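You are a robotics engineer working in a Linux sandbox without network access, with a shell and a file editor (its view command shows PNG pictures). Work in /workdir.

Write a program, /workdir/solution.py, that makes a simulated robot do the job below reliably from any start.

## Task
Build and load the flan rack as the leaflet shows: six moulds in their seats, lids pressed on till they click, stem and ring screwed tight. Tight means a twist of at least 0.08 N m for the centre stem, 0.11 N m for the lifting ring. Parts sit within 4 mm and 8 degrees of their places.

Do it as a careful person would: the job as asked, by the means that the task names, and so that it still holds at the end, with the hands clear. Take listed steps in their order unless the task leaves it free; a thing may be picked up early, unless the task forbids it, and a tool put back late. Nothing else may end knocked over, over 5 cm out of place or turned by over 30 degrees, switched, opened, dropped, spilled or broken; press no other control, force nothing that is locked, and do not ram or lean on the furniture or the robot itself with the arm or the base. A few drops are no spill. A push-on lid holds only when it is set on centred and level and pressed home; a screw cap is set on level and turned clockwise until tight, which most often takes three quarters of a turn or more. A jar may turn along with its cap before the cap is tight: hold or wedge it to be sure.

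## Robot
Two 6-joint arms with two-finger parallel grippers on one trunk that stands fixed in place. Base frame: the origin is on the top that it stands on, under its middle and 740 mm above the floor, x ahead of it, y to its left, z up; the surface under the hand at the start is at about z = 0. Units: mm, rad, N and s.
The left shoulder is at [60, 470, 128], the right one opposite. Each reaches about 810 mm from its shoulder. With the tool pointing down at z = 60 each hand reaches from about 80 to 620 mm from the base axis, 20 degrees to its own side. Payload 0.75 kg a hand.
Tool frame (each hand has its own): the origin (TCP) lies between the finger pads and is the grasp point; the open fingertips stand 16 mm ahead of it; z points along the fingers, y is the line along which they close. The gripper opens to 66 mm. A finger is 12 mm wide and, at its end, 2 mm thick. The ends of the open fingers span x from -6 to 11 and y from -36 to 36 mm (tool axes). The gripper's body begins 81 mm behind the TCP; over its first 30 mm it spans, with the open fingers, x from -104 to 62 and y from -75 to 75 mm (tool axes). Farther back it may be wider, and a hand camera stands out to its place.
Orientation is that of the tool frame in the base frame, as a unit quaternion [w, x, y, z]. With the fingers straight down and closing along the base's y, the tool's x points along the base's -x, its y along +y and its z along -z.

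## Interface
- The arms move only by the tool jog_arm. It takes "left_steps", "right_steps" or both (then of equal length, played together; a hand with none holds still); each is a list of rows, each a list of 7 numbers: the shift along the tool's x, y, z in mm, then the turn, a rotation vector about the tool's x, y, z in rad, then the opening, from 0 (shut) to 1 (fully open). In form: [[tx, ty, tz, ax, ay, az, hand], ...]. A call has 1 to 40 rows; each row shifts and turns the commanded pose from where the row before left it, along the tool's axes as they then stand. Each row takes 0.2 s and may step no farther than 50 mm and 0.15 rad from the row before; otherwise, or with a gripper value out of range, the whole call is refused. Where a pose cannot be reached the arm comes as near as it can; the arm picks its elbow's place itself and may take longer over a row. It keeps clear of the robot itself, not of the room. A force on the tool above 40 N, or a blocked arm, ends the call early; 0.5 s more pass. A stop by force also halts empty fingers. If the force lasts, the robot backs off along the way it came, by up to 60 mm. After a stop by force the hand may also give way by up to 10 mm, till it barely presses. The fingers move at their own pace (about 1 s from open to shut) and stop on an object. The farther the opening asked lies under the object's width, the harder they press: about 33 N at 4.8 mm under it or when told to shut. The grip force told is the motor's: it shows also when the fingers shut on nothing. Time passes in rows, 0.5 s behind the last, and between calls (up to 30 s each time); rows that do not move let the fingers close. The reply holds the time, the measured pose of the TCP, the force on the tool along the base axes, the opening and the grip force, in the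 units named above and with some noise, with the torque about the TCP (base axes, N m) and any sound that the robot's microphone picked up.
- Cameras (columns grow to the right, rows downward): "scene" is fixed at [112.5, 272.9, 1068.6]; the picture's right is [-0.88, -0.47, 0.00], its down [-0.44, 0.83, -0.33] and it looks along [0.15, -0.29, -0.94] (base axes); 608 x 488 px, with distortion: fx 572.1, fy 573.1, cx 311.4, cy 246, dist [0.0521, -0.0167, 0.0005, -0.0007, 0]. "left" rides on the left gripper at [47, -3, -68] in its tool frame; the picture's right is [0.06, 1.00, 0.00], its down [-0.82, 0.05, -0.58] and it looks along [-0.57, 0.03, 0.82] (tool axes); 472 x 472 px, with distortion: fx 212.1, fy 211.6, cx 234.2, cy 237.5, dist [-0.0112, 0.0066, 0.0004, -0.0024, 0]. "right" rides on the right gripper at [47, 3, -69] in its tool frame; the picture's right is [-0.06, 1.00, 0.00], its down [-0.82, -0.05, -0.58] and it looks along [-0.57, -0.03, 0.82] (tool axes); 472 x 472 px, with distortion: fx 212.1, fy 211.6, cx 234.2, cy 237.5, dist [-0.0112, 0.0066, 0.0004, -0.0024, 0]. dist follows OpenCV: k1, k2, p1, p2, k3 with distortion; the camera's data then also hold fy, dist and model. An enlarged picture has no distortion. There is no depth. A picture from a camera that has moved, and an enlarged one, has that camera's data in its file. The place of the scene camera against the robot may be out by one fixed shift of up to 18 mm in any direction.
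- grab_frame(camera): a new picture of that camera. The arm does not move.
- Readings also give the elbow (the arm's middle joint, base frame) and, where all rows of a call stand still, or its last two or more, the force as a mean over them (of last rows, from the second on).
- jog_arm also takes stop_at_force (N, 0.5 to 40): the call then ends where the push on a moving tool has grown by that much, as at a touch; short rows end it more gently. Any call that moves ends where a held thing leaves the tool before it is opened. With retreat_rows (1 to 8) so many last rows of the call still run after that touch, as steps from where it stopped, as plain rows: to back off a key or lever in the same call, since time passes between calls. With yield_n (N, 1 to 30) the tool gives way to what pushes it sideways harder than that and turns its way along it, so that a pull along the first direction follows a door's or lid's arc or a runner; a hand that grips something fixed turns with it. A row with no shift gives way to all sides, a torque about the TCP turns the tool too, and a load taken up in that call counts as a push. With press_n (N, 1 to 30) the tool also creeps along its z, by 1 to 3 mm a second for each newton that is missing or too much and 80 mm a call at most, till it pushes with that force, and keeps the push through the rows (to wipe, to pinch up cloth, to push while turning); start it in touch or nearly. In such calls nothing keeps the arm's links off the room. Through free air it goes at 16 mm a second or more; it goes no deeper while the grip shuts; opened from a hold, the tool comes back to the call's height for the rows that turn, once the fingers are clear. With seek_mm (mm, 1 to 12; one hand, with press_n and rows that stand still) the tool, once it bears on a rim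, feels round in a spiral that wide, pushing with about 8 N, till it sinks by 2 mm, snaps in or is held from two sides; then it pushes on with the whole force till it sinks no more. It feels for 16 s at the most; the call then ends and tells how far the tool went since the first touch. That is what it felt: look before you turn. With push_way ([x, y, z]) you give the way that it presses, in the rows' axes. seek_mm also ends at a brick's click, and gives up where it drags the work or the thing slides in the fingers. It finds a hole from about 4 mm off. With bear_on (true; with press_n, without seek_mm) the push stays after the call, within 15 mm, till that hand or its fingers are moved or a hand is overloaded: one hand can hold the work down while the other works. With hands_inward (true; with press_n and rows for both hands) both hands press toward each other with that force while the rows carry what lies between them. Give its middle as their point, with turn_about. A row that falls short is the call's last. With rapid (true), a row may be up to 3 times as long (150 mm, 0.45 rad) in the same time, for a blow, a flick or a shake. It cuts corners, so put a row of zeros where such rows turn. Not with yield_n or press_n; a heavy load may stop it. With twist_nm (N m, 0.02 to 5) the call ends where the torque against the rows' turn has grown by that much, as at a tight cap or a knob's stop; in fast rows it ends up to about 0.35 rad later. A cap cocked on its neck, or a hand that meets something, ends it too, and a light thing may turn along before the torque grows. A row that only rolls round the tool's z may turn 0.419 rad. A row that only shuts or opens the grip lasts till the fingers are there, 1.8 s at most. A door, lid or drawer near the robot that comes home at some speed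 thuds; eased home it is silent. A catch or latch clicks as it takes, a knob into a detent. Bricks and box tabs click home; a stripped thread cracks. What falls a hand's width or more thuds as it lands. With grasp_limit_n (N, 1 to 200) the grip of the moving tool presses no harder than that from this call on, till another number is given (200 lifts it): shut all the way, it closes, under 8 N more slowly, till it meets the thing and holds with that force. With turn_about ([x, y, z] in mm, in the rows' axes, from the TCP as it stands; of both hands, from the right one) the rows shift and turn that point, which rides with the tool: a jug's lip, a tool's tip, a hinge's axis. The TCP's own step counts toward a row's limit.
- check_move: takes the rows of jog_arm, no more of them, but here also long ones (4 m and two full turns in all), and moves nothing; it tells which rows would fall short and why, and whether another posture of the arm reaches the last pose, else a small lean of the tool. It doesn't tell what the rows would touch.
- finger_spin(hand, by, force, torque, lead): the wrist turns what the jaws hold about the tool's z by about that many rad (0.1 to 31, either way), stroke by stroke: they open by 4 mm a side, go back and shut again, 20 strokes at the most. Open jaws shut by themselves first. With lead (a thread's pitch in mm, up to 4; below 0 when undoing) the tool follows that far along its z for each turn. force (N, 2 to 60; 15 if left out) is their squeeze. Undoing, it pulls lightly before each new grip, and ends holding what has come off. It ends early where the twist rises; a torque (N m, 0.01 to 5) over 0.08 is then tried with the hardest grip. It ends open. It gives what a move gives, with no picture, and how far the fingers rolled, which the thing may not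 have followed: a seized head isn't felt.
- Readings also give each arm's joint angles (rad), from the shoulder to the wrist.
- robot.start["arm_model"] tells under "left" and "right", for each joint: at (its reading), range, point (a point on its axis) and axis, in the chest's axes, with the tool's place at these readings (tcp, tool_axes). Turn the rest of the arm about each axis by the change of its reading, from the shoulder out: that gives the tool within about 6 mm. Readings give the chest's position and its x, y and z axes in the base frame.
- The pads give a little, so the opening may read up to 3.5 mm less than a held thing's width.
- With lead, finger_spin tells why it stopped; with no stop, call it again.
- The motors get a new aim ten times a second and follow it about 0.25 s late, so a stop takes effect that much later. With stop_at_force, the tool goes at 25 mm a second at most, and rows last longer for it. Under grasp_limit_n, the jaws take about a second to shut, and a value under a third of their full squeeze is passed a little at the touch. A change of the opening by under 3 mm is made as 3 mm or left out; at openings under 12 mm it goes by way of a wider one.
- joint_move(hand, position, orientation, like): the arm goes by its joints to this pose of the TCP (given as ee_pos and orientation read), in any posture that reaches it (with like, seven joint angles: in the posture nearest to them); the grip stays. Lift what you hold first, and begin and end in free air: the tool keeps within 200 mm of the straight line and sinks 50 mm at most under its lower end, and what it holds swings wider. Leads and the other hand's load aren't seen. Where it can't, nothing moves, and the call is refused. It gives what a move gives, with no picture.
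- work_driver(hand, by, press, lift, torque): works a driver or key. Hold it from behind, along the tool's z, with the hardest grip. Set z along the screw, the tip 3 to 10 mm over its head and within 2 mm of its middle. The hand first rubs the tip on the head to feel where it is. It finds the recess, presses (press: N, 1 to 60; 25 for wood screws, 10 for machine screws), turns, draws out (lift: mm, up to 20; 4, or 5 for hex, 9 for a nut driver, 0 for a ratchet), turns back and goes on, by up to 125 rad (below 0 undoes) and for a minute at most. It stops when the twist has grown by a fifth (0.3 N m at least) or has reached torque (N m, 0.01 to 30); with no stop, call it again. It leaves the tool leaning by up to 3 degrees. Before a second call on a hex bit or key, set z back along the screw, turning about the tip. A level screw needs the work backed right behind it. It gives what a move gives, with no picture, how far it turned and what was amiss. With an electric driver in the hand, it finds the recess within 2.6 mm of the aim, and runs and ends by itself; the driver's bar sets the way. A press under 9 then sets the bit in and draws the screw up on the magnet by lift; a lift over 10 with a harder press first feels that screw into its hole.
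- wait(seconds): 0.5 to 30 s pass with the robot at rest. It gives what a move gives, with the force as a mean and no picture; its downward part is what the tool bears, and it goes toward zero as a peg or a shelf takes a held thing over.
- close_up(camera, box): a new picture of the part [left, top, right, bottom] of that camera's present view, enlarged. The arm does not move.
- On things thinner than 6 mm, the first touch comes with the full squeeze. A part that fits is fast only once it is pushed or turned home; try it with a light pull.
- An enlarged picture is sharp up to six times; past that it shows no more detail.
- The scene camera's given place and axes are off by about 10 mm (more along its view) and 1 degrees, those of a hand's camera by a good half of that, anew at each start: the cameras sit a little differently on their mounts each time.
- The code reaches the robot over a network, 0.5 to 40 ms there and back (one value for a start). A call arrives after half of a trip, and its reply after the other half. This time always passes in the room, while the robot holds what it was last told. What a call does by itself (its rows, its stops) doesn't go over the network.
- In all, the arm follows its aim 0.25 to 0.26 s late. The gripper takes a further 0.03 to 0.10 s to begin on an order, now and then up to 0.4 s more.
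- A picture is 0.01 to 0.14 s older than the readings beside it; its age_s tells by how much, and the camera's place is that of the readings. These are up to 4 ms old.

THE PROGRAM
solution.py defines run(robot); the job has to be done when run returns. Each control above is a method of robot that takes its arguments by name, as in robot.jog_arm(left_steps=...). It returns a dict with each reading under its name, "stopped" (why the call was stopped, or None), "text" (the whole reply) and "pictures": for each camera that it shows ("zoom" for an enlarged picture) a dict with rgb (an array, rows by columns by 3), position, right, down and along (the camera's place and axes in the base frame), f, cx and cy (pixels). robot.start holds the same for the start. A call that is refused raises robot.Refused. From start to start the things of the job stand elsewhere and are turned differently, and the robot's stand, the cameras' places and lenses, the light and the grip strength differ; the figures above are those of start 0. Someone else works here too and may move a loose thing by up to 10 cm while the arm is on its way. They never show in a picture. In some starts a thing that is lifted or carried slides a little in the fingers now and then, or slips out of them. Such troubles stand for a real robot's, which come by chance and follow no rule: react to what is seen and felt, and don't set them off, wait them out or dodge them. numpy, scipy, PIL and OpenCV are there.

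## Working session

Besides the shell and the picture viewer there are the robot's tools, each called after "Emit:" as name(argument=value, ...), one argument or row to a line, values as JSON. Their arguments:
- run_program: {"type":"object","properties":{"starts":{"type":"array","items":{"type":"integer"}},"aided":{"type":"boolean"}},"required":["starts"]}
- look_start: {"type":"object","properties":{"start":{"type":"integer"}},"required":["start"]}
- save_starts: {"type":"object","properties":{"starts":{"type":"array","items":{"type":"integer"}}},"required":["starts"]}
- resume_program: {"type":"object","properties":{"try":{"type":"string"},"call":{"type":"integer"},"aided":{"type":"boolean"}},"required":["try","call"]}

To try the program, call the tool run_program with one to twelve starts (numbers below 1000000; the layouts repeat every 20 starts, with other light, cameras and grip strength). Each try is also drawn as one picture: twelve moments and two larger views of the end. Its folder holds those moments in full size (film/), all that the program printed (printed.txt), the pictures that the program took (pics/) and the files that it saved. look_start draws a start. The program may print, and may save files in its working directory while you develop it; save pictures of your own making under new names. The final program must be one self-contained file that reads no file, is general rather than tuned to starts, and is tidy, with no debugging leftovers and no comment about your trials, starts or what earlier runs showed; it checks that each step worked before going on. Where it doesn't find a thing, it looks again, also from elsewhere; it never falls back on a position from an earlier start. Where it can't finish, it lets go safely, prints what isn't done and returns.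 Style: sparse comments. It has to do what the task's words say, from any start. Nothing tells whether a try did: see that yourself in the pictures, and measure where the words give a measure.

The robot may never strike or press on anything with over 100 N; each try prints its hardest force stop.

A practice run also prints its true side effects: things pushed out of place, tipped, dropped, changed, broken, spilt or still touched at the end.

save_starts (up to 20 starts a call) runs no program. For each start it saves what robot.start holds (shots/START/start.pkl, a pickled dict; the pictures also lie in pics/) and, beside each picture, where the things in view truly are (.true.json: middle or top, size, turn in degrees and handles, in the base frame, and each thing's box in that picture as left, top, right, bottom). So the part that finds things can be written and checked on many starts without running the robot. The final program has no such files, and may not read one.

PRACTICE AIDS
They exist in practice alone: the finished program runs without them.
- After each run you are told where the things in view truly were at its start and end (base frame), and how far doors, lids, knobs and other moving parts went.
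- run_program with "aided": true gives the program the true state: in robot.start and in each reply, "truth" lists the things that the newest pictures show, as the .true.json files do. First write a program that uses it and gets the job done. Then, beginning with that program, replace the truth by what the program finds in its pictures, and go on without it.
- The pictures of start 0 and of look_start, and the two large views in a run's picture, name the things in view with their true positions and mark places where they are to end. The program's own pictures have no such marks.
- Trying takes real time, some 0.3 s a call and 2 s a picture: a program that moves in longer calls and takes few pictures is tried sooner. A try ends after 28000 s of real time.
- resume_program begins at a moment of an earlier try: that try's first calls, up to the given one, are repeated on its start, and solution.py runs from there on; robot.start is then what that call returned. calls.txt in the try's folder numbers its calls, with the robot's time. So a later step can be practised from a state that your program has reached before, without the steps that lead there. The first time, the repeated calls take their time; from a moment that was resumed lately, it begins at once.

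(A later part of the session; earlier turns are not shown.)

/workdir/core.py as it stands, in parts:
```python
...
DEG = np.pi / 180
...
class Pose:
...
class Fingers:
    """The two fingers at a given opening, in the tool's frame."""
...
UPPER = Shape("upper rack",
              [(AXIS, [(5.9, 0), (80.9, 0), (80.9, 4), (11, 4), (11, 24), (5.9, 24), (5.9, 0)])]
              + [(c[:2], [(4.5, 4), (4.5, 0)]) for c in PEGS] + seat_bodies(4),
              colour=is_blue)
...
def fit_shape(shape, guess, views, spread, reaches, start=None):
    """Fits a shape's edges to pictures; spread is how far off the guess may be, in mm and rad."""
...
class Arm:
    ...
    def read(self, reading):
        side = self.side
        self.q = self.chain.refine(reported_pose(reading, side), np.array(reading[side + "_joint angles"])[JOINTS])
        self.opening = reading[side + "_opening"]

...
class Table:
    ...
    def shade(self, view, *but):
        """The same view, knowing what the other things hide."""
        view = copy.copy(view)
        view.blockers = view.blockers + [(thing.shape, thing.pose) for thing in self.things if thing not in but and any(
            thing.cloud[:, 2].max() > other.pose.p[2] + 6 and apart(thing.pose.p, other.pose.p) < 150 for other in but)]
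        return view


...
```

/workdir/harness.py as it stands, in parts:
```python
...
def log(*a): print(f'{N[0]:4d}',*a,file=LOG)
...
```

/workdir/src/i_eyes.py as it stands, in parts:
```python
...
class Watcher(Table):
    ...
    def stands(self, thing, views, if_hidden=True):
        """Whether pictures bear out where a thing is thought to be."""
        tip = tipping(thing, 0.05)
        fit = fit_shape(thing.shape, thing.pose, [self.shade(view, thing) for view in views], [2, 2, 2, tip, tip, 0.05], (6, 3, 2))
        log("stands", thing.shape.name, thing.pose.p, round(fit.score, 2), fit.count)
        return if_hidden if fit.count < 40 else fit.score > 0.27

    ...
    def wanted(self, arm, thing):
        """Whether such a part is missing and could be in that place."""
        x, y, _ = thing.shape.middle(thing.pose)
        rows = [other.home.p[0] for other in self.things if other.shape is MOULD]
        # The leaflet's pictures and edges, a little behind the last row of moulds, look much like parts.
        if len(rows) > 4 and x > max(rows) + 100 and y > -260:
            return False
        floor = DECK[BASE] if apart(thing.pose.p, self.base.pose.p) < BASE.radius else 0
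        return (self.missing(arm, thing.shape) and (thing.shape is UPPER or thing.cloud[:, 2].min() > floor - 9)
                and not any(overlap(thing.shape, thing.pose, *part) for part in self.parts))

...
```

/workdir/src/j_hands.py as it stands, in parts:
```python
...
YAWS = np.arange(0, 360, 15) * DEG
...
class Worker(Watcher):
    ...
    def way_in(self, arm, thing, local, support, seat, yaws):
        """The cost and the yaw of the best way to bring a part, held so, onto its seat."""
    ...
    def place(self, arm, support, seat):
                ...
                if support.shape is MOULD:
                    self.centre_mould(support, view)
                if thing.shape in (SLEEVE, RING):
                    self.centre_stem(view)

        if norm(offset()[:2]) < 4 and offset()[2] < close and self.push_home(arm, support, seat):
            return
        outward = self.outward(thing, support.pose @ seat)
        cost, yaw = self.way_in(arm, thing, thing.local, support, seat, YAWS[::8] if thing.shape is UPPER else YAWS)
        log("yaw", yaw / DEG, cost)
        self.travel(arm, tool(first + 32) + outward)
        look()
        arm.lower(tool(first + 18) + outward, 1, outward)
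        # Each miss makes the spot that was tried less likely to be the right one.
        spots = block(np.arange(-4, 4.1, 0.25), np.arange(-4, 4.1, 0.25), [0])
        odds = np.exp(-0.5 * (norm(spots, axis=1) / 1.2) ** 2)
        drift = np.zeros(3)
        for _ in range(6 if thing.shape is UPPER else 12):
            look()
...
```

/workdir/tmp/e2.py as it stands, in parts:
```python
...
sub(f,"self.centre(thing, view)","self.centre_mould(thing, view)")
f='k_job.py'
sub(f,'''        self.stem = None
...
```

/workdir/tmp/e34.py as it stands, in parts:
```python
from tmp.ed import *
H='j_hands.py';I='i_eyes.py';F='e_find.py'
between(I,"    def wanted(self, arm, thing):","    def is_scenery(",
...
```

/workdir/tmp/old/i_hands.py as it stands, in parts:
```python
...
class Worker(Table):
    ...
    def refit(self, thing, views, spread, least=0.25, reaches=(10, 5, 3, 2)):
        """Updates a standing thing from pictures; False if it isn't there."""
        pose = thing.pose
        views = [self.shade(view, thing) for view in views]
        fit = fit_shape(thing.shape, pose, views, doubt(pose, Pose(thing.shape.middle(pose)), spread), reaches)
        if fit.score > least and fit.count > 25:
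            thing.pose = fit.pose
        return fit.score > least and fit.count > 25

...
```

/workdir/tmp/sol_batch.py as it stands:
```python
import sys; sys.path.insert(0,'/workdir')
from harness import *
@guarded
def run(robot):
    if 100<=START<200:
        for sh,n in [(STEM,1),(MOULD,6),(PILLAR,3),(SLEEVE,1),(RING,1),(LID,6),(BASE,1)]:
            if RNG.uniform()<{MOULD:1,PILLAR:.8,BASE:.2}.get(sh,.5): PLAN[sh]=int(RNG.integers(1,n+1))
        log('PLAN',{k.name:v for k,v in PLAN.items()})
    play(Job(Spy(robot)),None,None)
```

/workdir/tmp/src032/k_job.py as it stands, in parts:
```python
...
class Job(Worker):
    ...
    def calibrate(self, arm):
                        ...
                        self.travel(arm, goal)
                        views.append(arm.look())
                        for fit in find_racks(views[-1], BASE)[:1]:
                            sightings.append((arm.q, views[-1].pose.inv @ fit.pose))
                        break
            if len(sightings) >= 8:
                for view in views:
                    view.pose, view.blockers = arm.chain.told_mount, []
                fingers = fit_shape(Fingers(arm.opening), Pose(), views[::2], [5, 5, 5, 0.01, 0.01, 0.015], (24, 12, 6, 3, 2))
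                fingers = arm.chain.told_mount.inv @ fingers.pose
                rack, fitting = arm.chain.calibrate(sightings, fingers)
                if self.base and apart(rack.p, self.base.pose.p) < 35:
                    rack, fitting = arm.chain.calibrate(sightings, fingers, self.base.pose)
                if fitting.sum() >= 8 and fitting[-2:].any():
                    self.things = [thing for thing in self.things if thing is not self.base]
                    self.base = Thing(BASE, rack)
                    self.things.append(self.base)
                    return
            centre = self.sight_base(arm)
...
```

```bash
cd /workdir; sed -i 's/x > max(rows) + 100 and/x > max(rows) + 95 and/' src/i_eyes.py; cat src/a_base.py src/b_shape.py; cat > tmp/lint.py <<'E'
import ast,sys,re,builtins
src=open(sys.argv[1]).read();T=ast.parse(src)
names=[n.id for n in ast.walk(T) if isinstance(n,ast.Name) and isinstance(n.ctx,ast.Load)]+[n.attr for n in ast.walk(T) if isinstance(n,ast.Attribute) and isinstance(n.ctx,ast.Load)]
for n in ast.walk(T):
    if isinstance(n,(ast.FunctionDef,ast.ClassDef)) and n.name not in names and not n.name.startswith('__'): print('unused def',n.name)
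    if isinstance(n,ast.Attribute) and isinstance(n.ctx,ast.Store) and n.attr not in names: print('unused attr',n.attr)
    if isinstance(n,ast.FunctionDef):
        loads={m.id for m in ast.walk(n) if isinstance(m,ast.Name) and isinstance(m.ctx,ast.Load)}
        for m in ast.walk(n):
            if isinstance(m,ast.Name) and isinstance(m.ctx,ast.Store) and m.id not in loads and m.id!='_': print('unused local',n.name,m.id)
            if isinstance(m,ast.arg) and m.arg not in loads and m.arg!='self': print('unused arg',n.name,m.arg)
    if isinstance(n,(ast.Import,ast.ImportFrom)):
        for a in n.names:
            if (a.asname or a.name) not in names: print('unused import',a.name)
stores={n.id for n in ast.walk(T) if isinstance(n,ast.Name) and isinstance(n.ctx,ast.Store)}|{n.name for n in ast.walk(T) if isinstance(n,(ast.FunctionDef,ast.ClassDef,ast.ExceptHandler))}|{n.arg for n in ast.walk(T) if isinstance(n,ast.arg)}|{a.asname or a.name for n in ast.walk(T) if isinstance(n,(ast.Import,ast.ImportFrom)) for a in n.names}
for n in ast.walk(T):
    if isinstance(n,ast.Name) and isinstance(n.ctx,ast.Load) and n.id not in stores and not hasattr(builtins,n.id): print('undefined',n.id)
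for n in T.body:
    if isinstance(n,ast.Assign):
        for m in ast.walk(n.targets[0]):
            if isinstance(m,ast.Name) and m.id not in names: print('unused const',m.id)
print('long lines',[i+1 for i,l in enumerate(src.split('\n')) if len(l)>125], 'lines',src.count('\n'))
E
./build.sh; python3 final.py tmp/f.py; python3 tmp/lint.py tmp/f.py
```

```text
"""Builds and loads the flan rack, guided by the two hand cameras."""
import contextlib
import copy
import functools
import itertools

import cv2
import numpy as np
from scipy.optimize import least_squares
from scipy.spatial import ConvexHull, KDTree
from scipy.spatial.transform import Rotation

cv2.setNumThreads(1)
UP = np.array([0.0, 0.0, 1.0])
DEG = np.pi / 180
TURN = 2 * np.pi
norm = np.linalg.norm


class Trouble(Exception):
    """A step did not work."""


class Unreachable(Trouble):
    """No way was found for a move, and nothing has moved."""


# ---------------------------------------------------------------- geometry

def unit(v):
    return v / (norm(v, axis=-1, keepdims=True) + 1e-12)


def skew(v):
    return np.array([[0, -v[2], v[1]], [v[2], 0, -v[0]], [-v[1], v[0], 0]])


def rot(v):
    return cv2.Rodrigues(np.array(v, float))[0]


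def rotvec(R):
    return Rotation.from_matrix(R).as_rotvec()


def swing(a, b):
    """The shortest rotation that takes direction a to direction b."""
    axis = np.cross(a, b)
    return rot(unit(axis) * np.arctan2(norm(axis), np.dot(a, b)))


def wrap(angle, period=TURN):
    return (angle + period / 2) % period - period / 2


def heading(angle):
    return np.array([np.cos(angle), np.sin(angle), 0.0])


def bearing(v):
    return np.arctan2(v[1], v[0])


def apart(a, b):
    return np.hypot(a[0] - b[0], a[1] - b[1])


class Pose:
    def __init__(self, p=(0, 0, 0), R=None):
        self.p = np.array(p, float)
        self.R = np.eye(3) if R is None else R

    def __matmul__(self, other):
        return Pose(self.p + self.R @ other.p, self.R @ other.R)

    def __call__(self, points):
        return np.asarray(points, float) @ self.R.T + self.p

    def __add__(self, shift):
        return Pose(self.p + shift, self.R)

    @property
    def inv(self):
        return Pose(-self.R.T @ self.p, self.R.T)

    @property
    def axis(self):
        return self.R[:, 2]

    @property
    def tilt(self):
        return np.arccos(np.clip(self.R[2, 2], -1, 1))

    @property
    def lies(self):
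        return self.tilt > 45 * DEG

    @property
    def yaw(self):
        return np.arctan2(self.R[1, 0] - self.R[0, 1], self.R[0, 0] + self.R[1, 1])

    def moved(self, x):
        return Pose(self.p + x[:3], rot(x[3:]) @ self.R)

    def minus(self, other):
        return np.r_[self.p - other.p, rotvec(self.R @ other.R.T)]


def level(p, yaw=0.0):
    return Pose(p, rot(UP * yaw))


# ---------------------------------------------------------------- shapes

class Shape:
    """Turned bodies (centre, profile of radius and height) and perhaps a wire loop."""

    def __init__(self, name, bodies, loop=None, colour=None):
        self.name, self.loop, self.colour = name, loop, colour
        rings, walls = [], []
        for centre, profile in bodies:
            corners = np.array(profile, float)
            normals = unit(np.diff(corners, axis=0)[:, ::-1] * [1, -1])
            for i, (a, b) in enumerate(zip(corners, corners[1:])):
                walls.append([*centre, *a, *b, *normals[i]])
            for i, corner in enumerate(corners):
                before, after = normals[max(i - 1, 0)], normals[min(i, len(normals) - 1)]
                if corner[0] > 0 and (before @ after < 0.995 or i in (0, len(normals))):
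                    rings.append([*centre, *corner, *unit(before + after)])
        self.rings, self.walls = np.array(rings), np.array(walls)
        self.radius = (np.hypot(self.rings[:, 0], self.rings[:, 1]) + self.rings[:, 2]).max()
        self.height = self.rings[:, 3].max()
        cloud = [r * heading(a) + [cx, cy, z]
                 for cx, cy, r0, z0, r1, z1, _, _ in walls
                 for r, z in np.linspace((r0, z0), (r1, z1), 2 + int(np.hypot(r1 - r0, z1 - z0) / 9))[1:]
                 for a in np.linspace(0, TURN, 6 + int(r * 0.7), endpoint=False)]
        if loop:
            self.radius, self.height = loop[1] + loop[2], sum(loop)
            cloud += [self.radius * heading(a)[[0, 2, 1]] + loop[0] * UP for a in np.linspace(0, TURN, 16)]
        self.cloud = np.unique(np.round(cloud, 1), axis=0)

    def middle(self, pose):
        return pose(UP * self.height / 2)

    def hides(self, points, eye):
        """Which points this shape hides from the eye, all in the shape's own frame."""
        cx, cy, r0, z0, r1, z1 = self.walls[:, :6].T
        d = eye - points
        x, y, z = points[:, :1] - cx, points[:, 1:2] - cy, points[:, 2:]
        dx, dy, dz = d[:, :1], d[:, 1:2], d[:, 2:] + 1e-9
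        flat = z0 == z1
        t = (z0 - z) / dz
        r = np.hypot(x + t * dx, y + t * dy)
        hit = flat & (t > 0) & (t < 1) & ((r - r0) * (r - r1) < 0)
        k = (r1 - r0) / np.where(flat, 1, z1 - z0)
        r = r0 + k * (z - z0)
        a = dx * dx + dy * dy - (k * dz) ** 2 + 1e-9
        b = x * dx + y * dy - r * k * dz
        square = b * b - a * (x * x + y * y - r * r)
        for sign in (-1, 1):
            t = (sign * np.sqrt(np.abs(square)) - b) / a
            at = z + t * dz
            hit |= ~flat & (square > 0) & (t > 0) & (t < 1) & ((at - z0) * (at - z1) < 0)
        hit = hit.any(1)
        if self.loop:
            height, big, small = self.loop
            t = ((height * UP - points) * unit(d)).sum(1)[:, None] + np.arange(-21, 22, 1.5)
            ray = points[:, None] + t[..., None] * unit(d)[:, None]
            off = np.hypot(np.hypot(ray[..., 0], ray[..., 2] - height) - big, ray[..., 1])
            hit |= ((t > 1) & (off < np.where(t > 20, small + 1.5, small - 0.4))).any(1)
        return hit

    def edges(self, eye, pitch):
        """Points and tangents of the creases and outlines that the eye can see."""
        found = []
        for cx, cy, r, z, nr, nz in self.rings:
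            count = int(np.clip(TURN * r / pitch, 10, 110))
            a = (np.arange(count) + 0.37) * TURN / count
            out = np.c_[np.cos(a), np.sin(a), 0 * a]
            if abs(eye[2] - z) < 0.04 * norm(eye):
                # Seen edge-on, the circles of one face would all count the same line.
                out = out[(out @ (eye - [cx, cy, z]) > 0) & (nr > 0)]
            found.append((r * out + [cx, cy, z], np.cross(UP, out), nr * out + nz * UP))
        for cx, cy, r0, z0, r1, z1, nr, nz in self.walls:
            if abs(z1 - z0) < 3 or nr < 0.5:
                continue
            to = eye - [cx, cy, z0]
            cosine = (r0 - nz / nr * to[2]) / (np.hypot(to[0], to[1]) + 1e-9)
            if abs(cosine) > 0.98:
                continue
            count = max(2, int(abs(z1 - z0) / pitch))
            s = (np.arange(count)[:, None] + 0.5) / count
            for sign in (-1, 1):
                out = heading(bearing(to) + sign * np.arccos(cosine))
                along = (r1 - r0) * out + (z1 - z0) * UP
                found.append((r0 * out + [cx, cy, z0] + s * along, unit(along) + 0 * s, nr * out + nz * UP + 0 * s))
        if self.loop:
            height, big, small = self.loop
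            a = np.linspace(-2.3, 2.3, max(12, int(4.6 * big / pitch)))
            facet = a - wrap(a - np.pi / 14, np.pi / 7)
            radius = big * np.cos(np.pi / 14) / np.cos(a - facet)
            middle = np.c_[radius * np.sin(a), 0 * a, height + radius * np.cos(a)]
            along = np.c_[np.cos(facet), 0 * a, -np.sin(facet)]
            out = unit(np.cross(along, eye - middle))
            found += [(middle + small * out, along, out), (middle - small * out, along, -out)]
        points, tangents, normals = (np.vstack(part) for part in zip(*found))
        seen = ~self.hides(points + 0.15 * normals, eye)
        return points[seen], tangents[seen]


class Fingers:
    """The two fingers at a given opening, in the tool's frame."""
    radius, height = 30, 0
    corners = np.array([(-1.4, -0.2, 14.9), (8.4, -0.2, 14.9), (8.4, 2, 14.9), (-1.4, 2, 14.9), (-24.7, 6.4, -52),
                        (19.3, 24.2, -37), (-25, 25, -52), (27, 6.4, -50), (27, 25, -50), (-18, 24, -35)])

    def __init__(self, opening):
        self.sides = [(self.corners + [0, opening / 2, 0]) * [1, sign, 1] for sign in (-1, 1)]
        self.faces = [ConvexHull(side).equations for side in self.sides]

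    @staticmethod
    def colour(c):
        return c.max(-1) < 110

    def hides(self, points, eye):
        hit = np.zeros(len(points), bool)
        for faces in self.faces:
            outside = points @ faces[:, :3].T + faces[:, 3] - 0.7
            rate = (eye - points) @ faces[:, :3].T + 1e-9
            t = -outside / rate
            hit |= np.where(rate < 0, t, 0).max(1).clip(0) < np.where(rate > 0, t, 1).min(1)
        return hit

    def edges(self, eye, pitch):
        found = []
        for side in self.sides:
            for a, b, end, count in ((0, 1, 1, 12), (0, 4, 0.35, 24), (2, 5, 0.4, 24)):
                s = np.linspace(0.1, 0.9, count)[:, None] * end
                found.append((side[a] + s * (side[b] - side[a]), unit(side[b] - side[a]) + 0 * s))
        return tuple(np.vstack(part) for part in zip(*found))
unused def run
unused arg edges eye
unused arg edges pitch
unused local place cost
long lines [1250, 1736] lines 1896
```

```bash
cd /workdir; cat > tmp/e35.py <<'E'
from tmp.ed import *
H='j_hands.py';I='i_eyes.py'
sub(H,"""        cost, yaw = self.way_in(arm, thing, thing.local, support, seat, YAWS[::8] if thing.shape is UPPER else YAWS)
        log("yaw", yaw / DEG, cost)
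""","""        _, yaw = self.way_in(arm, thing, thing.local, support, seat, YAWS[::8] if thing.shape is UPPER else YAWS)
        log("yaw", yaw / DEG, _)
""")
sub(I,"""        fit = fit_shape(thing.shape, thing.pose, [self.shade(view, thing) for view in views], [2, 2, 2, tip, tip, 0.05], (6, 3, 2))
""","""        views = [self.shade(view, thing) for view in views]
        fit = fit_shape(thing.shape, thing.pose, views, [2, 2, 2, tip, tip, 0.05], (6, 3, 2))
""")
sub('k_job.py',"""                fingers = fit_shape(Fingers(arm.opening), Pose(), views[::2], [5, 5, 5, 0.01, 0.01, 0.015], (24, 12, 6, 3, 2))
                fingers = arm.chain.told_mount.inv @ fingers.pose
""","""                fit = fit_shape(Fingers(arm.opening), Pose(), views[::2], [5, 5, 5, 0.01, 0.01, 0.015], (24, 12, 6, 3, 2))
                fingers = arm.chain.told_mount.inv @ fit.pose
""")
E
python3 -m tmp.e35; ./build.sh; python3 final.py tmp/f.py; python3 tmp/lint.py tmp/f.py; ls tmp/*leaf* pics/* 2>/dev/null | head; ls runs | head -8; ls runs/001*/ runs/001*/pics | head -40; cmp solution.py tmp/sol_batch.py; df -h /workdir | tail -1; du -sh runs
```

```text
unused def run
unused arg edges eye
unused arg edges pitch
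long lines [] lines 1897
002_start2
003_start0
003_start2
003_start3
003_start5
004_start0
004_start14
004_start2
/dev/vda        252G   13G   69G  16% /
11G	runsls: cannot access 'runs/001*/': No such file or directory
ls: cannot access 'runs/001*/pics': No such file or directory
```

Emit:
run_program(
  starts=[242,243,247,248,249,254,255,257,252,259,241,250],
)

```text
start 242: the program ran to its end; ended at 1543 s after 934 calls; force stops 0; side effects: none; picture: runs/033_start242/film.png
truly, at the start (base frame, mm): footed flan rack middle [261.0, 39.0, 15.0], turned 83.0 degrees; pillar middle [285.0, 240.0, 47.0], turned -90.0 degrees; pillar middle [375.0, 240.0, 47.0], turned -90.0 degrees; pillar middle [465.0, 240.0, 47.0], turned -90.0 degrees; upper flan rack middle [458.0, -74.0, 20.0], turned -93.0 degrees; flan mould middle [275.0, 430.0, 28.0], turned 6.0 degrees; flan mould middle [272.0, 308.0, 28.0], turned -45.0 degrees; flan mould middle [375.0, 415.0, 28.0], turned -90.0 degrees; flan mould middle [375.0, 327.0, 28.0], turned -90.0 degrees; flan mould middle [470.0, 415.0, 28.0], turned -90.0 degrees; flan mould middle [470.0, 327.0, 28.0], turned -90.0 degrees; stem sleeve middle [532.0, -197.0, 17.0], turned -147.0 degrees; mould lid middle [299.0, -338.0, 19.0], turned -86.0 degrees; mould lid middle [159.0, -192.0, 11.0], turned 115.0 degrees; mould lid middle [394.0, -331.0, 19.0], turned -86.0 degrees; mould lid middle [381.0, -438.0, 19.0], turned -119.0 degrees
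truly, at the end (base frame, mm): footed flan rack middle [205.0, -1.0, 15.0], turned 89.0 degrees; pillar middle [240.0, 59.0, 54.0], turned 163.0 degrees; pillar middle [136.0, 1.0, 54.0], turned -152.0 degrees; pillar middle [239.0, -61.0, 54.0], turned -34.0 degrees; upper flan rack middle [205.0, -1.0, 96.0], turned -31.0 degrees; flan mould middle [183.0, 41.0, 108.0], turned -54.0 degrees; flan mould middle [251.0, -2.0, 108.0], turned 42.0 degrees; stem sleeve middle [205.0, -1.0, 125.0], turned -119.0 degrees; mould lid middle [183.0, 41.0, 134.0], turned -54.0 degrees; mould lid middle [251.0, -2.0, 134.0], turned 129.0 degrees; mould lid middle [181.0, -41.0, 134.0], turned 4.0 degrees; lifting ring middle [205.0, -1.0, 168.0], turned 175.0 degrees; flan rack board middle [394.0, -339.0, 9.0], turned -86.0 degrees; flan rack board middle [375.0, 335.0, 4.0], turned -90.0 degrees; cork trivet middle [458.0, -75.0, 4.0], turned -93.0 degrees
the right arm was stopped: stopped in row 6 (right hand): the held thing left the tool; the commanded pose is now the measured one: looking again
the left arm was stopped: stopped in row 6 (left hand): the held thing left the tool; the commanded pose is now the measured one: looking again
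the lid is not where it was: looking again
DONE

start 243: the program ran to its end; ended at 1693 s after 1097 calls; force stops 0; side effects: none; picture: runs/033_start243/film.png
truly, at the start (base frame, mm): footed flan rack middle [279.0, -85.0, 15.0], turned 175.0 degrees; pillar middle [285.0, 240.0, 47.0], turned -90.0 degrees; pillar middle [375.0, 240.0, 47.0], turned -90.0 degrees; pillar middle [465.0, 240.0, 47.0], turned -90.0 degrees; upper flan rack middle [465.0, -88.0, 20.0], turned -87.0 degrees; flan mould middle [298.0, 406.0, 28.0], turned 46.0 degrees; flan mould middle [262.0, 312.0, 28.0], turned 57.0 degrees; flan mould middle [375.0, 415.0, 28.0], turned -90.0 degrees; flan mould middle [375.0, 327.0, 28.0], turned -90.0 degrees; flan mould middle [470.0, 415.0, 28.0], turned -90.0 degrees; flan mould middle [470.0, 327.0, 28.0], turned -90.0 degrees; stem sleeve middle [447.0, -211.0, 25.0], turned -25.0 degrees; mould lid middle [136.0, -216.0, 11.0], turned 173.0 degrees; mould lid middle [280.0, -397.0, 19.0], turned -90.0 degrees; mould lid middle [375.0, -307.0, 19.0], turned -90.0 degrees; mould lid middle [415.0, -438.0, 17.0], turned 143.0 degrees
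truly, at the end (base frame, mm): footed flan rack middle [215.0, 3.0, 15.0], turned -149.0 degrees; pillar middle [248.0, 63.0, 55.0], turned 158.0 degrees; pillar middle [146.0, 1.0, 55.0], turned -120.0 degrees; pillar middle [251.0, -57.0, 55.0], turned -103.0 degrees; upper flan rack middle [214.0, 2.0, 96.0], turned -149.0 degrees; flan mould middle [260.0, 3.0, 108.0], turned -125.0 degrees; flan mould middle [190.0, 41.0, 108.0], turned -88.0 degrees; stem sleeve middle [214.0, 2.0, 125.0], turned 5.0 degrees; mould lid middle [263.0, 4.0, 62.0], turned -131.0 degrees; mould lid middle [193.0, -39.0, 62.0], turned 31.0 degrees; mould lid middle [190.0, 41.0, 62.0], turned -179.0 degrees; mould lid middle [260.0, 3.0, 134.0], turned -68.0 degrees; mould lid middle [193.0, -40.0, 134.0], turned -57.0 degrees; mould lid middle [190.0, 41.0, 134.0], turned 86.0 degrees; centre stem middle [215.0, 3.0, 85.0], turned -39.0 degrees; lifting ring middle [215.0, 3.0, 168.0], turned -161.0 degrees
the upper rack doesn't go into its place: looking again
the lid doesn't go into its place: looking again
DONE

start 247: the program ran to its end; ended at 1389 s after 664 calls; force stops 0; side effects: none; picture: runs/033_start247/film.png
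truly, at the start (base frame, mm): footed flan rack middle [286.0, 68.0, 15.0], turned -90.0 degrees; pillar middle [273.0, 235.0, 47.0], turned -94.0 degrees; pillar middle [363.0, 229.0, 47.0], turned -94.0 degrees; pillar middle [453.0, 223.0, 47.0], turned -94.0 degrees; upper flan rack middle [470.0, -63.0, 20.0], turned -88.0 degrees; flan mould middle [289.0, 399.0, 28.0], turned 1.0 degrees; flan mould middle [290.0, 312.0, 28.0], turned 47.0 degrees; flan mould middle [375.0, 403.0, 28.0], turned -94.0 degrees; flan mould middle [369.0, 316.0, 28.0], turned -94.0 degrees; flan mould middle [469.0, 397.0, 28.0], turned -94.0 degrees; flan mould middle [464.0, 309.0, 28.0], turned -94.0 degrees; stem sleeve middle [426.0, -235.0, 25.0], turned -118.0 degrees; mould lid middle [295.0, -340.0, 19.0], turned -80.0 degrees; mould lid middle [311.0, -428.0, 19.0], turned -80.0 degrees; mould lid middle [388.0, -323.0, 19.0], turned -80.0 degrees; mould lid middle [398.0, -437.0, 19.0], turned -162.0 degrees
truly, at the end (base frame, mm): footed flan rack middle [198.0, -3.0, 15.0], turned -30.0 degrees; pillar middle [273.0, 235.0, 47.0], turned -94.0 degrees; pillar middle [363.0, 229.0, 47.0], turned -94.0 degrees; pillar middle [453.0, 223.0, 47.0], turned -94.0 degrees; upper flan rack middle [470.0, -63.0, 20.0], turned -88.0 degrees; flan mould middle [289.0, 399.0, 28.0], turned 1.0 degrees; flan mould middle [173.0, 36.0, 36.0], turned 2.0 degrees; flan mould middle [375.0, 403.0, 28.0], turned -94.0 degrees; flan mould middle [469.0, 397.0, 28.0], turned -94.0 degrees; flan mould middle [244.0, -4.0, 36.0], turned 13.0 degrees; stem sleeve middle [426.0, -235.0, 25.0], turned -118.0 degrees; mould lid middle [244.0, -4.0, 62.0], turned 18.0 degrees; mould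 lid middle [311.0, -428.0, 19.0], turned -80.0 degrees; mould lid middle [175.0, -43.0, 62.0], turned -34.0 degrees; mould lid middle [398.0, -437.0, 19.0], turned -162.0 degrees; mould lid middle [175.0, 29.0, 64.0], turned -32.0 degrees
the right arm was stopped: stopped in row 4 (right hand): the held thing left the tool; the commanded pose is now the measured one: looking again
not to be found: lid: looking again
not to be found: lid: looking again
not to be found: lid: looking again
not to be found: lid: looking again
not to be found: lid: looking again
core.Trouble: not to be found: lid

start 248: the program ran to its end; ended at 1526 s after 956 calls; force stops 0; side effects: none; picture: runs/033_start248/film.png
truly, at the start (base frame, mm): footed flan rack middle [262.0, 105.0, 15.0], turned 171.0 degrees; pillar middle [285.0, 290.0, 47.0], turned -90.0 degrees; pillar middle [375.0, 290.0, 47.0], turned -90.0 degrees; pillar middle [465.0, 290.0, 47.0], turned -90.0 degrees; upper flan rack middle [464.0, -22.0, 20.0], turned -94.0 degrees; flan mould middle [280.0, 465.0, 28.0], turned -90.0 degrees; flan mould middle [280.0, 377.0, 28.0], turned -90.0 degrees; flan mould middle [375.0, 465.0, 28.0], turned -90.0 degrees; flan mould middle [375.0, 377.0, 28.0], turned -90.0 degrees; flan mould middle [470.0, 465.0, 28.0], turned -90.0 degrees; flan mould middle [470.0, 377.0, 28.0], turned -90.0 degrees; stem sleeve middle [342.0, -143.0, 25.0], turned -123.0 degrees; mould lid middle [275.0, -249.0, 19.0], turned -88.0 degrees; mould lid middle [278.0, -385.0, 17.0], turned -37.0 degrees; mould lid middle [356.0, -280.0, 19.0], turned 21.0 degrees; mould lid middle [385.0, -374.0, 18.0], turned 75.0 degrees
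truly, at the end (base frame, mm): footed flan rack middle [211.0, -5.0, 15.0], turned -151.0 degrees; pillar middle [142.0, -4.0, 54.0], turned -136.0 degrees; pillar middle [245.0, -66.0, 54.0], turned -105.0 degrees; upper flan rack middle [211.0, -4.0, 96.0], turned -31.0 degrees; flan mould middle [257.0, -6.0, 108.0], turned 164.0 degrees; flan mould middle [188.0, 35.0, 108.0], turned -91.0 degrees; stem sleeve middle [211.0, -5.0, 125.0], turned -72.0 degrees; mould lid middle [188.0, 36.0, 134.0], turned -9.0 degrees; mould lid middle [257.0, -6.0, 134.0], turned -89.0 degrees; mould lid middle [188.0, -45.0, 134.0], turned -28.0 degrees; lifting ring middle [211.0, -5.0, 168.0], turned 24.0 degrees; flan rack board middle [370.0, -254.0, 9.0], turned -88.0 degrees; flan rack board middle [375.0, 385.0, 4.0], turned -90.0 degrees; cork trivet middle [464.0, -22.0, 4.0], turned -94.0 degrees
DONE

start 249: the program ran to its end; ended at 247 s after 150 calls; force stops 0; side effects: none; picture: runs/033_start249/film.png
truly, at the start (base frame, mm): footed flan rack middle [286.0, 42.0, 15.0], turned -70.0 degrees; pillar middle [285.0, 240.0, 47.0], turned -90.0 degrees; pillar middle [375.0, 240.0, 47.0], turned -90.0 degrees; pillar middle [465.0, 240.0, 47.0], turned -90.0 degrees; upper flan rack middle [460.0, -80.0, 20.0], turned -90.0 degrees; flan mould middle [292.0, 431.0, 28.0], turned 34.0 degrees; flan mould middle [271.0, 308.0, 28.0], turned -162.0 degrees; flan mould middle [375.0, 415.0, 28.0], turned -90.0 degrees; flan mould middle [375.0, 327.0, 28.0], turned -90.0 degrees; flan mould middle [470.0, 415.0, 28.0], turned -90.0 degrees; flan mould middle [470.0, 327.0, 28.0], turned -90.0 degrees; stem sleeve middle [420.0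, -187.0, 17.0], turned -66.0 degrees; mould lid middle [158.0, -236.0, 11.0], turned -174.0 degrees; mould lid middle [280.0, -397.0, 19.0], turned -90.0 degrees; mould lid middle [375.0, -307.0, 19.0], turned -90.0 degrees; mould lid middle [375.0, -397.0, 19.0], turned -90.0 degrees
truly, at the end (base frame, mm): footed flan rack middle [269.0, -10.0, 15.0], turned -66.0 degrees; pillar middle [285.0, 240.0, 47.0], turned -90.0 degrees; pillar middle [375.0, 240.0, 47.0], turned -90.0 degrees; pillar middle [465.0, 240.0, 47.0], turned -90.0 degrees; upper flan rack middle [460.0, -80.0, 20.0], turned -90.0 degrees; flan mould middle [292.0, 431.0, 28.0], turned 34.0 degrees; flan mould middle [271.0, 308.0, 28.0], turned -162.0 degrees; flan mould middle [375.0, 415.0, 28.0], turned -90.0 degrees; flan mould middle [375.0, 327.0, 28.0], turned -90.0 degrees; flan mould middle [470.0, 415.0, 28.0], turned -90.0 degrees; flan mould middle [470.0, 327.0, 28.0], turned -90.0 degrees; stem sleeve middle [420.0, -187.0, 17.0], turned -66.0 degrees; mould lid middle [158.0, -236.0, 11.0], turned -174.0 degrees; mould lid middle [280.0, -397.0, 19.0], turned -90.0 degrees; mould lid middle [375.0, -307.0, 19.0], turned -90.0 degrees; mould lid middle [375.0, -397.0, 19.0], turned -90.0 degrees
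the footed rack is not where it was: looking again
the footed rack is not where it was: looking again
the footed rack is not where it was: looking again
the footed rack is not where it was: looking again
the footed rack is not where it was: looking again
the footed rack is not where it was: looking again
core.Trouble: the footed rack is not where it was

start 254: the program ran to its end; ended at 1380 s after 860 calls; force stops 0; side effects: none; picture: runs/033_start254/film.png
truly, at the start (base frame, mm): footed flan rack middle [260.0, -38.0, 15.0], turned -76.0 degrees; pillar middle [285.0, 240.0, 47.0], turned -90.0 degrees; pillar middle [375.0, 240.0, 47.0], turned -90.0 degrees; pillar middle [465.0, 240.0, 47.0], turned -90.0 degrees; upper flan rack middle [458.0, -52.0, 20.0], turned -88.0 degrees; flan mould middle [280.0, 415.0, 28.0], turned -90.0 degrees; flan mould middle [274.0, 308.0, 28.0], turned 101.0 degrees; flan mould middle [375.0, 415.0, 28.0], turned -90.0 degrees; flan mould middle [375.0, 327.0, 28.0], turned -90.0 degrees; flan mould middle [470.0, 415.0, 28.0], turned -90.0 degrees; flan mould middle [470.0, 327.0, 28.0], turned -90.0 degrees; stem sleeve middle [419.0, -256.0, 25.0], turned 176.0 degrees; mould lid middle [278.0, -271.0, 19.0], turned 171.0 degrees; mould lid middle [280.0, -397.0, 19.0], turned -90.0 degrees; mould lid middle [367.0, -323.0, 19.0], turned 7.0 degrees; mould lid middle [375.0, -397.0, 19.0], turned -90.0 degrees
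truly, at the end (base frame, mm): footed flan rack middle [226.0, -1.0, 15.0], turned -33.0 degrees; pillar middle [264.0, 57.0, 54.0], turned 161.0 degrees; pillar middle [157.0, 2.0, 54.0], turned -137.0 degrees; pillar middle [258.0, -63.0, 54.0], turned -48.0 degrees; upper flan rack middle [226.0, -2.0, 96.0], turned -33.0 degrees; flan mould middle [204.0, 38.0, 108.0], turned -153.0 degrees; flan mould middle [204.0, 39.0, 36.0], turned 71.0 degrees; flan mould middle [200.0, -41.0, 108.0], turned -169.0 degrees; flan mould middle [273.0, -6.0, 108.0], turned 119.0 degrees; stem sleeve middle [226.0, -2.0, 125.0], turned -142.0 degrees; mould lid middle [272.0, -4.0, 62.0], turned -87.0 degrees; mould lid middle [202.0, -41.0, 62.0], turned 12.0 degrees; mould lid middle [204.0, 39.0, 62.0], turned -103.0 degrees; mould lid middle [200.0, -41.0, 134.0], turned -34.0 degrees; mould lid middle [273.0, -6.0, 134.0], turned -61.0 degrees; mould lid middle [204.0, 38.0, 134.0], turned 50.0 degrees
the mould is not where it was: looking again
DONE

start 255: the program ran to its end; ended at 1440 s after 910 calls; force stops 0; side effects: none; picture: runs/033_start255/film.png
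truly, at the start (base frame, mm): footed flan rack middle [320.0, 124.0, 15.0], turned -87.0 degrees; pillar middle [281.0, 277.0, 47.0], turned -86.0 degrees; pillar middle [371.0, 283.0, 47.0], turned -86.0 degrees; pillar middle [461.0, 289.0, 47.0], turned -86.0 degrees; upper flan rack middle [421.0, -49.0, 20.0], turned -103.0 degrees; flan mould middle [264.0, 451.0, 28.0], turned -86.0 degrees; flan mould middle [270.0, 363.0, 28.0], turned -86.0 degrees; flan mould middle [359.0, 457.0, 28.0], turned -86.0 degrees; flan mould middle [365.0, 370.0, 28.0], turned -86.0 degrees; flan mould middle [454.0, 464.0, 28.0], turned -86.0 degrees; flan mould middle [460.0, 376.0, 28.0], turned -86.0 degrees; stem sleeve middle [442.0, -218.0, 25.0], turned 130.0 degrees; mould lid middle [146.0, -174.0, 11.0], turned -116.0 degrees; mould lid middle [284.0, -365.0, 19.0], turned -92.0 degrees; mould lid middle [382.0, -278.0, 19.0], turned -92.0 degrees; mould lid middle [357.0, -374.0, 19.0], turned 92.0 degrees
truly, at the end (base frame, mm): footed flan rack middle [211.0, -6.0, 15.0], turned -31.0 degrees; pillar middle [142.0, -4.0, 54.0], turned -131.0 degrees; pillar middle [244.0, -67.0, 54.0], turned -103.0 degrees; upper flan rack middle [211.0, -7.0, 96.0], turned -152.0 degrees; flan mould middle [188.0, 34.0, 108.0], turned -148.0 degrees; flan mould middle [190.0, 35.0, 36.0], turned -131.0 degrees; flan mould middle [187.0, -46.0, 108.0], turned -87.0 degrees; flan mould middle [187.0, -45.0, 36.0], turned -41.0 degrees; flan mould middle [256.0, -8.0, 108.0], turned 46.0 degrees; flan mould middle [257.0, -8.0, 36.0], turned 18.0 degrees; stem sleeve middle [211.0, -6.0, 125.0], turned 157.0 degrees; mould lid middle [187.0, -45.0, 62.0], turned -114.0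 degrees; mould lid middle [187.0, -46.0, 134.0], turned 106.0 degrees; mould lid middle [256.0, -8.0, 134.0], turned 73.0 degrees; mould lid middle [188.0, 34.0, 134.0], turned -63.0 degrees; lifting ring middle [211.0, -6.0, 168.0], turned -173.0 degrees
the upper rack doesn't go into its place: looking again
the right arm can't get there: looking again
DONE

start 257: the program ran to its end; ended at 1429 s after 900 calls; force stops 0; side effects: none; picture: runs/033_start257/film.png
truly, at the start (base frame, mm): footed flan rack middle [217.0, 83.0, 15.0], turned -99.0 degrees; pillar middle [228.0, 285.0, 47.0], turned -89.0 degrees; pillar middle [318.0, 286.0, 47.0], turned -89.0 degrees; pillar middle [408.0, 288.0, 47.0], turned -89.0 degrees; upper flan rack middle [418.0, 17.0, 20.0], turned -92.0 degrees; flan mould middle [229.0, 472.0, 28.0], turned 47.0 degrees; flan mould middle [222.0, 371.0, 28.0], turned -89.0 degrees; flan mould middle [315.0, 461.0, 28.0], turned -89.0 degrees; flan mould middle [316.0, 373.0, 28.0], turned -89.0 degrees; flan mould middle [410.0, 463.0, 28.0], turned -89.0 degrees; flan mould middle [411.0, 375.0, 28.0], turned -89.0 degrees; stem sleeve middle [367.0, -136.0, 17.0], turned -138.0 degrees; mould lid middle [119.0, -169.0, 11.0], turned 58.0 degrees; mould lid middle [236.0, -360.0, 19.0], turned -88.0 degrees; mould lid middle [328.0, -267.0, 19.0], turned -88.0 degrees; mould lid middle [331.0, -357.0, 19.0], turned -88.0 degrees
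truly, at the end (base frame, mm): footed flan rack middle [213.0, -3.0, 15.0], turned -150.0 degrees; pillar middle [248.0, 57.0, 54.0], turned 166.0 degrees; pillar middle [144.0, -2.0, 54.0], turned 1.0 degrees; pillar middle [247.0, -62.0, 54.0], turned -163.0 degrees; upper flan rack middle [214.0, -2.0, 96.0], turned -30.0 degrees; flan mould middle [192.0, 38.0, 108.0], turned -27.0 degrees; flan mould middle [260.0, -4.0, 108.0], turned 61.0 degrees; stem sleeve middle [213.0, -2.0, 125.0], turned -109.0 degrees; mould lid middle [190.0, -42.0, 134.0], turned -114.0 degrees; mould lid middle [260.0, -4.0, 134.0], turned -44.0 degrees; mould lid middle [192.0, 38.0, 134.0], turned 160.0 degrees; lifting ring middle [213.0, -3.0, 168.0], turned 137.0 degrees; flan rack board middle [328.0, -275.0, 9.0], turned -88.0 degrees; flan rack board middle [316.0, 381.0, 4.0], turned -89.0 degrees; cork trivet middle [418.0, 17.0, 4.0], turned -92.0 degrees; yellow t-shirt middle [608.0, 484.0, 36.0], its own corners (two of the hem, then the upper outer ends) [[529.0, 479.0, 5.0], [601.0, 489.0, 5.0], [657.0, 386.0, 5.0], [553.0, 561.0, 5.0]], the middle of its top edge [692.0, 462.0, 9.0], 20% lying open
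DONE

start 252: the program ran to its end; ended at 1905 s after 1149 calls; force stops 0; side effects: none; picture: runs/033_start252/film.png
truly, at the start (base frame, mm): footed flan rack middle [223.0, 84.0, 15.0], turned -8.0 degrees; pillar middle [235.0, 240.0, 47.0], turned -90.0 degrees; pillar middle [325.0, 240.0, 47.0], turned -90.0 degrees; pillar middle [415.0, 240.0, 47.0], turned -90.0 degrees; upper flan rack middle [419.0, -40.0, 20.0], turned -94.0 degrees; flan mould middle [230.0, 415.0, 28.0], turned -90.0 degrees; flan mould middle [245.0, 311.0, 28.0], turned 175.0 degrees; flan mould middle [325.0, 415.0, 28.0], turned -90.0 degrees; flan mould middle [325.0, 327.0, 28.0], turned -90.0 degrees; flan mould middle [420.0, 415.0, 28.0], turned -90.0 degrees; flan mould middle [420.0, 327.0, 28.0], turned -90.0 degrees; stem sleeve middle [496.0, -207.0, 9.0], turned 92.0 degrees; mould lid middle [235.0, -296.0, 19.0], turned -123.0 degrees; mould lid middle [230.0, -397.0, 19.0], turned -90.0 degrees; mould lid middle [325.0, -307.0, 19.0], turned -90.0 degrees; mould lid middle [348.0, -398.0, 19.0], turned 165.0 degrees
truly, at the end (base frame, mm): footed flan rack middle [241.0, -8.0, 15.0], turned -51.0 degrees; pillar middle [176.0, 16.0, 54.0], turned -78.0 degrees; pillar middle [294.0, 35.0, 54.0], turned 97.0 degrees; pillar middle [252.0, -76.0, 54.0], turned -110.0 degrees; upper flan rack middle [241.0, -9.0, 96.0], turned -171.0 degrees; flan mould middle [234.0, 37.0, 108.0], turned 105.0 degrees; flan mould middle [205.0, -37.0, 108.0], turned -66.0 degrees; flan mould middle [284.0, -27.0, 108.0], turned 160.0 degrees; flan mould middle [284.0, -25.0, 36.0], turned 23.0 degrees; stem sleeve middle [241.0, -8.0,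 125.0], turned 85.0 degrees; mould lid middle [284.0, -25.0, 62.0], turned 34.0 degrees; mould lid middle [284.0, -27.0, 134.0], turned -112.0 degrees; mould lid middle [205.0, -37.0, 134.0], turned -81.0 degrees; mould lid middle [234.0, 37.0, 134.0], turned -40.0 degrees; lifting ring middle [241.0, -8.0, 168.0], turned 27.0 degrees; flan rack board middle [325.0, -315.0, 9.0], turned -90.0 degrees
the footed rack is not where it was: looking again
the rack is not where it was: looking again
the stem has turned in the fingers: looking again
the stem is not in its place: looking again
the stem is not where it was: looking again
the rack is not where it was: looking again
the mould slipped: looking again
the mould is not where it was: looking again
the rack is not where it was: looking again
the rack is not where it was: looking again
the rack is not where it was: looking again
the mould slipped: looking again
the mould is not where it was: looking again
the rack is not where it was: looking again
the rack is not where it was: looking again
DONE

start 259: the program ran to its end; ended at 1387 s after 843 calls; force stops 0; side effects: none; picture: runs/033_start259/film.png
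truly, at the start (base frame, mm): footed flan rack middle [212.0, -35.0, 15.0], turned 103.0 degrees; pillar middle [234.0, 275.0, 47.0], turned -90.0 degrees; pillar middle [324.0, 275.0, 47.0], turned -90.0 degrees; pillar middle [414.0, 274.0, 47.0], turned -90.0 degrees; upper flan rack middle [423.0, -45.0, 20.0], turned -90.0 degrees; flan mould middle [230.0, 450.0, 28.0], turned -90.0 degrees; flan mould middle [229.0, 362.0, 28.0], turned -90.0 degrees; flan mould middle [324.0, 362.0, 28.0], turned -90.0 degrees; flan mould middle [420.0, 449.0, 28.0], turned -90.0 degrees; flan mould middle [419.0, 361.0, 28.0], turned -90.0 degrees; stem sleeve middle [297.0, -183.0, 25.0], turned 8.0 degrees; mould lid middle [242.0, -262.0, 19.0], turned 26.0 degrees; mould lid middle [256.0, -395.0, 17.0], turned -2.0 degrees; mould lid middle [329.0, -261.0, 19.0], turned -90.0 degrees; mould lid middle [329.0, -351.0, 19.0], turned -90.0 degrees; mould lid middle [424.0, -261.0, 19.0], turned -90.0 degrees
truly, at the end (base frame, mm): footed flan rack middle [226.0, 5.0, 15.0], turned 91.0 degrees; pillar middle [259.0, 65.0, 55.0], turned 163.0 degrees; pillar middle [157.0, 4.0, 54.0], turned -1.0 degrees; pillar middle [261.0, -54.0, 54.0], turned -166.0 degrees; upper flan rack middle [226.0, 5.0, 96.0], turned -29.0 degrees; flan mould middle [202.0, 43.0, 108.0], turned -151.0 degrees; flan mould middle [272.0, 5.0, 108.0], turned 30.0 degrees; stem sleeve middle [226.0, 5.0, 125.0], turned 25.0 degrees; mould lid middle [202.0, 44.0, 62.0], turned -35.0 degrees; mould lid middle [272.0, 5.0, 134.0], turned 179.0 degrees; mould lid middle [273.0, 6.0, 62.0], turned 90.0 degrees; mould lid middle [202.0, 43.0, 134.0], turned 31.0 degrees; mould lid middle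 [204.0, -35.0, 62.0], turned -77.0 degrees; mould lid middle [205.0, -36.0, 134.0], turned -57.0 degrees; lifting ring middle [226.0, 5.0, 168.0], turned 64.0 degrees; flan rack board middle [329.0, -269.0, 9.0], turned -90.0 degrees
DONE

start 241: the program ran to its end; ended at 312 s after 191 calls; force stops 0; side effects: fl stem is still touched; picture: runs/033_start241/film.png
truly, at the start (base frame, mm): footed flan rack middle [228.0, 24.0, 15.0], turned 170.0 degrees; pillar middle [225.0, 229.0, 47.0], turned -91.0 degrees; pillar middle [315.0, 228.0, 47.0], turned -91.0 degrees; pillar middle [405.0, 227.0, 47.0], turned -91.0 degrees; upper flan rack middle [424.0, -6.0, 20.0], turned -90.0 degrees; flan mould middle [222.0, 404.0, 28.0], turned -91.0 degrees; flan mould middle [221.0, 316.0, 28.0], turned -91.0 degrees; flan mould middle [317.0, 403.0, 28.0], turned -91.0 degrees; flan mould middle [316.0, 315.0, 28.0], turned -91.0 degrees; flan mould middle [412.0, 402.0, 28.0], turned -91.0 degrees; flan mould middle [411.0, 314.0, 28.0], turned -91.0 degrees; stem sleeve middle [316.0, -195.0, 9.0], turned 171.0 degrees; mould lid middle [253.0, -325.0, 19.0], turned -95.0 degrees; mould lid middle [246.0, -415.0, 19.0], turned -95.0 degrees; mould lid middle [348.0, -333.0, 19.0], turned -95.0 degrees; mould lid middle [341.0, -422.0, 19.0], turned -95.0 degrees
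truly, at the end (base frame, mm): footed flan rack middle [226.0, 7.0, 15.0], turned -149.0 degrees; pillar middle [225.0, 229.0, 47.0], turned -91.0 degrees; pillar middle [315.0, 228.0, 47.0], turned -91.0 degrees; pillar middle [405.0, 227.0, 47.0], turned -91.0 degrees; upper flan rack middle [424.0, -6.0, 20.0], turned -90.0 degrees; flan mould middle [222.0, 404.0, 28.0], turned -91.0 degrees; flan mould middle [221.0, 316.0, 28.0], turned -91.0 degrees; flan mould middle [317.0, 403.0, 28.0], turned -91.0 degrees; flan mould middle [316.0, 315.0, 28.0], turned -91.0 degrees; flan mould middle [412.0, 402.0, 28.0], turned -91.0 degrees; flan mould middle [411.0, 314.0, 28.0], turned -91.0 degrees; stem sleeve middle [316.0, -195.0, 9.0], turned 171.0 degrees; mould lid middle [253.0, -325.0, 19.0], turned -95.0 degrees; mould lid middle [246.0, -415.0, 19.0], turned -95.0 degrees; mould lid middle [348.0, -333.0, 19.0], turned -95.0 degrees; mould lid middle [341.0, -422.0, 19.0], turned -95.0 degrees
the stem has turned in the fingers: looking again
the stem has turned in the fingers: looking again
the stem slipped: looking again
the stem slipped: looking again
the stem slipped: looking again
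the stem has turned in the fingers: looking again
core.Trouble: the stem has turned in the fingers

start 250: the program ran to its end; ended at 1449 s after 896 calls; force stops 0; side effects: none; picture: runs/033_start250/film.png
truly, at the start (base frame, mm): footed flan rack middle [216.0, 108.0, 15.0], turned -2.0 degrees; pillar middle [235.0, 290.0, 47.0], turned -90.0 degrees; pillar middle [325.0, 290.0, 47.0], turned -90.0 degrees; pillar middle [415.0, 290.0, 47.0], turned -90.0 degrees; upper flan rack middle [406.0, 7.0, 20.0], turned -94.0 degrees; flan mould middle [230.0, 465.0, 28.0], turned -90.0 degrees; flan mould middle [248.0, 397.0, 28.0], turned -7.0 degrees; flan mould middle [325.0, 465.0, 28.0], turned -90.0 degrees; flan mould middle [325.0, 377.0, 28.0], turned -90.0 degrees; flan mould middle [420.0, 465.0, 28.0], turned -90.0 degrees; flan mould middle [420.0, 377.0, 28.0], turned -90.0 degrees; stem sleeve middle [499.0, -366.0, 9.0], turned 91.0 degrees; mould lid middle [231.0, -258.0, 19.0], turned -88.0 degrees; mould lid middle [235.0, -348.0, 19.0], turned -88.0 degrees; mould lid middle [326.0, -254.0, 19.0], turned -88.0 degrees; mould lid middle [339.0, -392.0, 16.0], turned 120.0 degrees
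truly, at the end (base frame, mm): footed flan rack middle [207.0, 0.0, 15.0], turned -30.0 degrees; pillar middle [242.0, 60.0, 54.0], turned 164.0 degrees; pillar middle [138.0, 1.0, 54.0], turned -135.0 degrees; pillar middle [241.0, -59.0, 54.0], turned 151.0 degrees; upper flan rack middle [207.0, 0.0, 96.0], turned -30.0 degrees; flan mould middle [253.0, -1.0, 108.0], turned 28.0 degrees; flan mould middle [185.0, 40.0, 108.0], turned -75.0 degrees; stem sleeve middle [207.0, 0.0, 125.0], turned -4.0 degrees; mould lid middle [185.0, 40.0, 62.0], turned -151.0 degrees; mould lid middle [253.0, -1.0, 134.0], turned 18.0 degrees; mould lid middle [185.0, 40.0, 134.0], turned 103.0 degrees; mould lid middle [184.0, -40.0, 134.0], turned -33.0 degrees; lifting ring middle [207.0, 0.0, 168.0], turned 55.0 degrees; flan rack board middle [326.0, -262.0, 9.0], turned -88.0 degrees; flan rack board middle [325.0, 385.0, 4.0], turned -90.0 degrees; cork trivet middle [405.0, 7.0, 4.0], turned -94.0 degrees
the footed rack is not where it was: looking again
the sleeve doesn't go into its place: looking again
DONE
```

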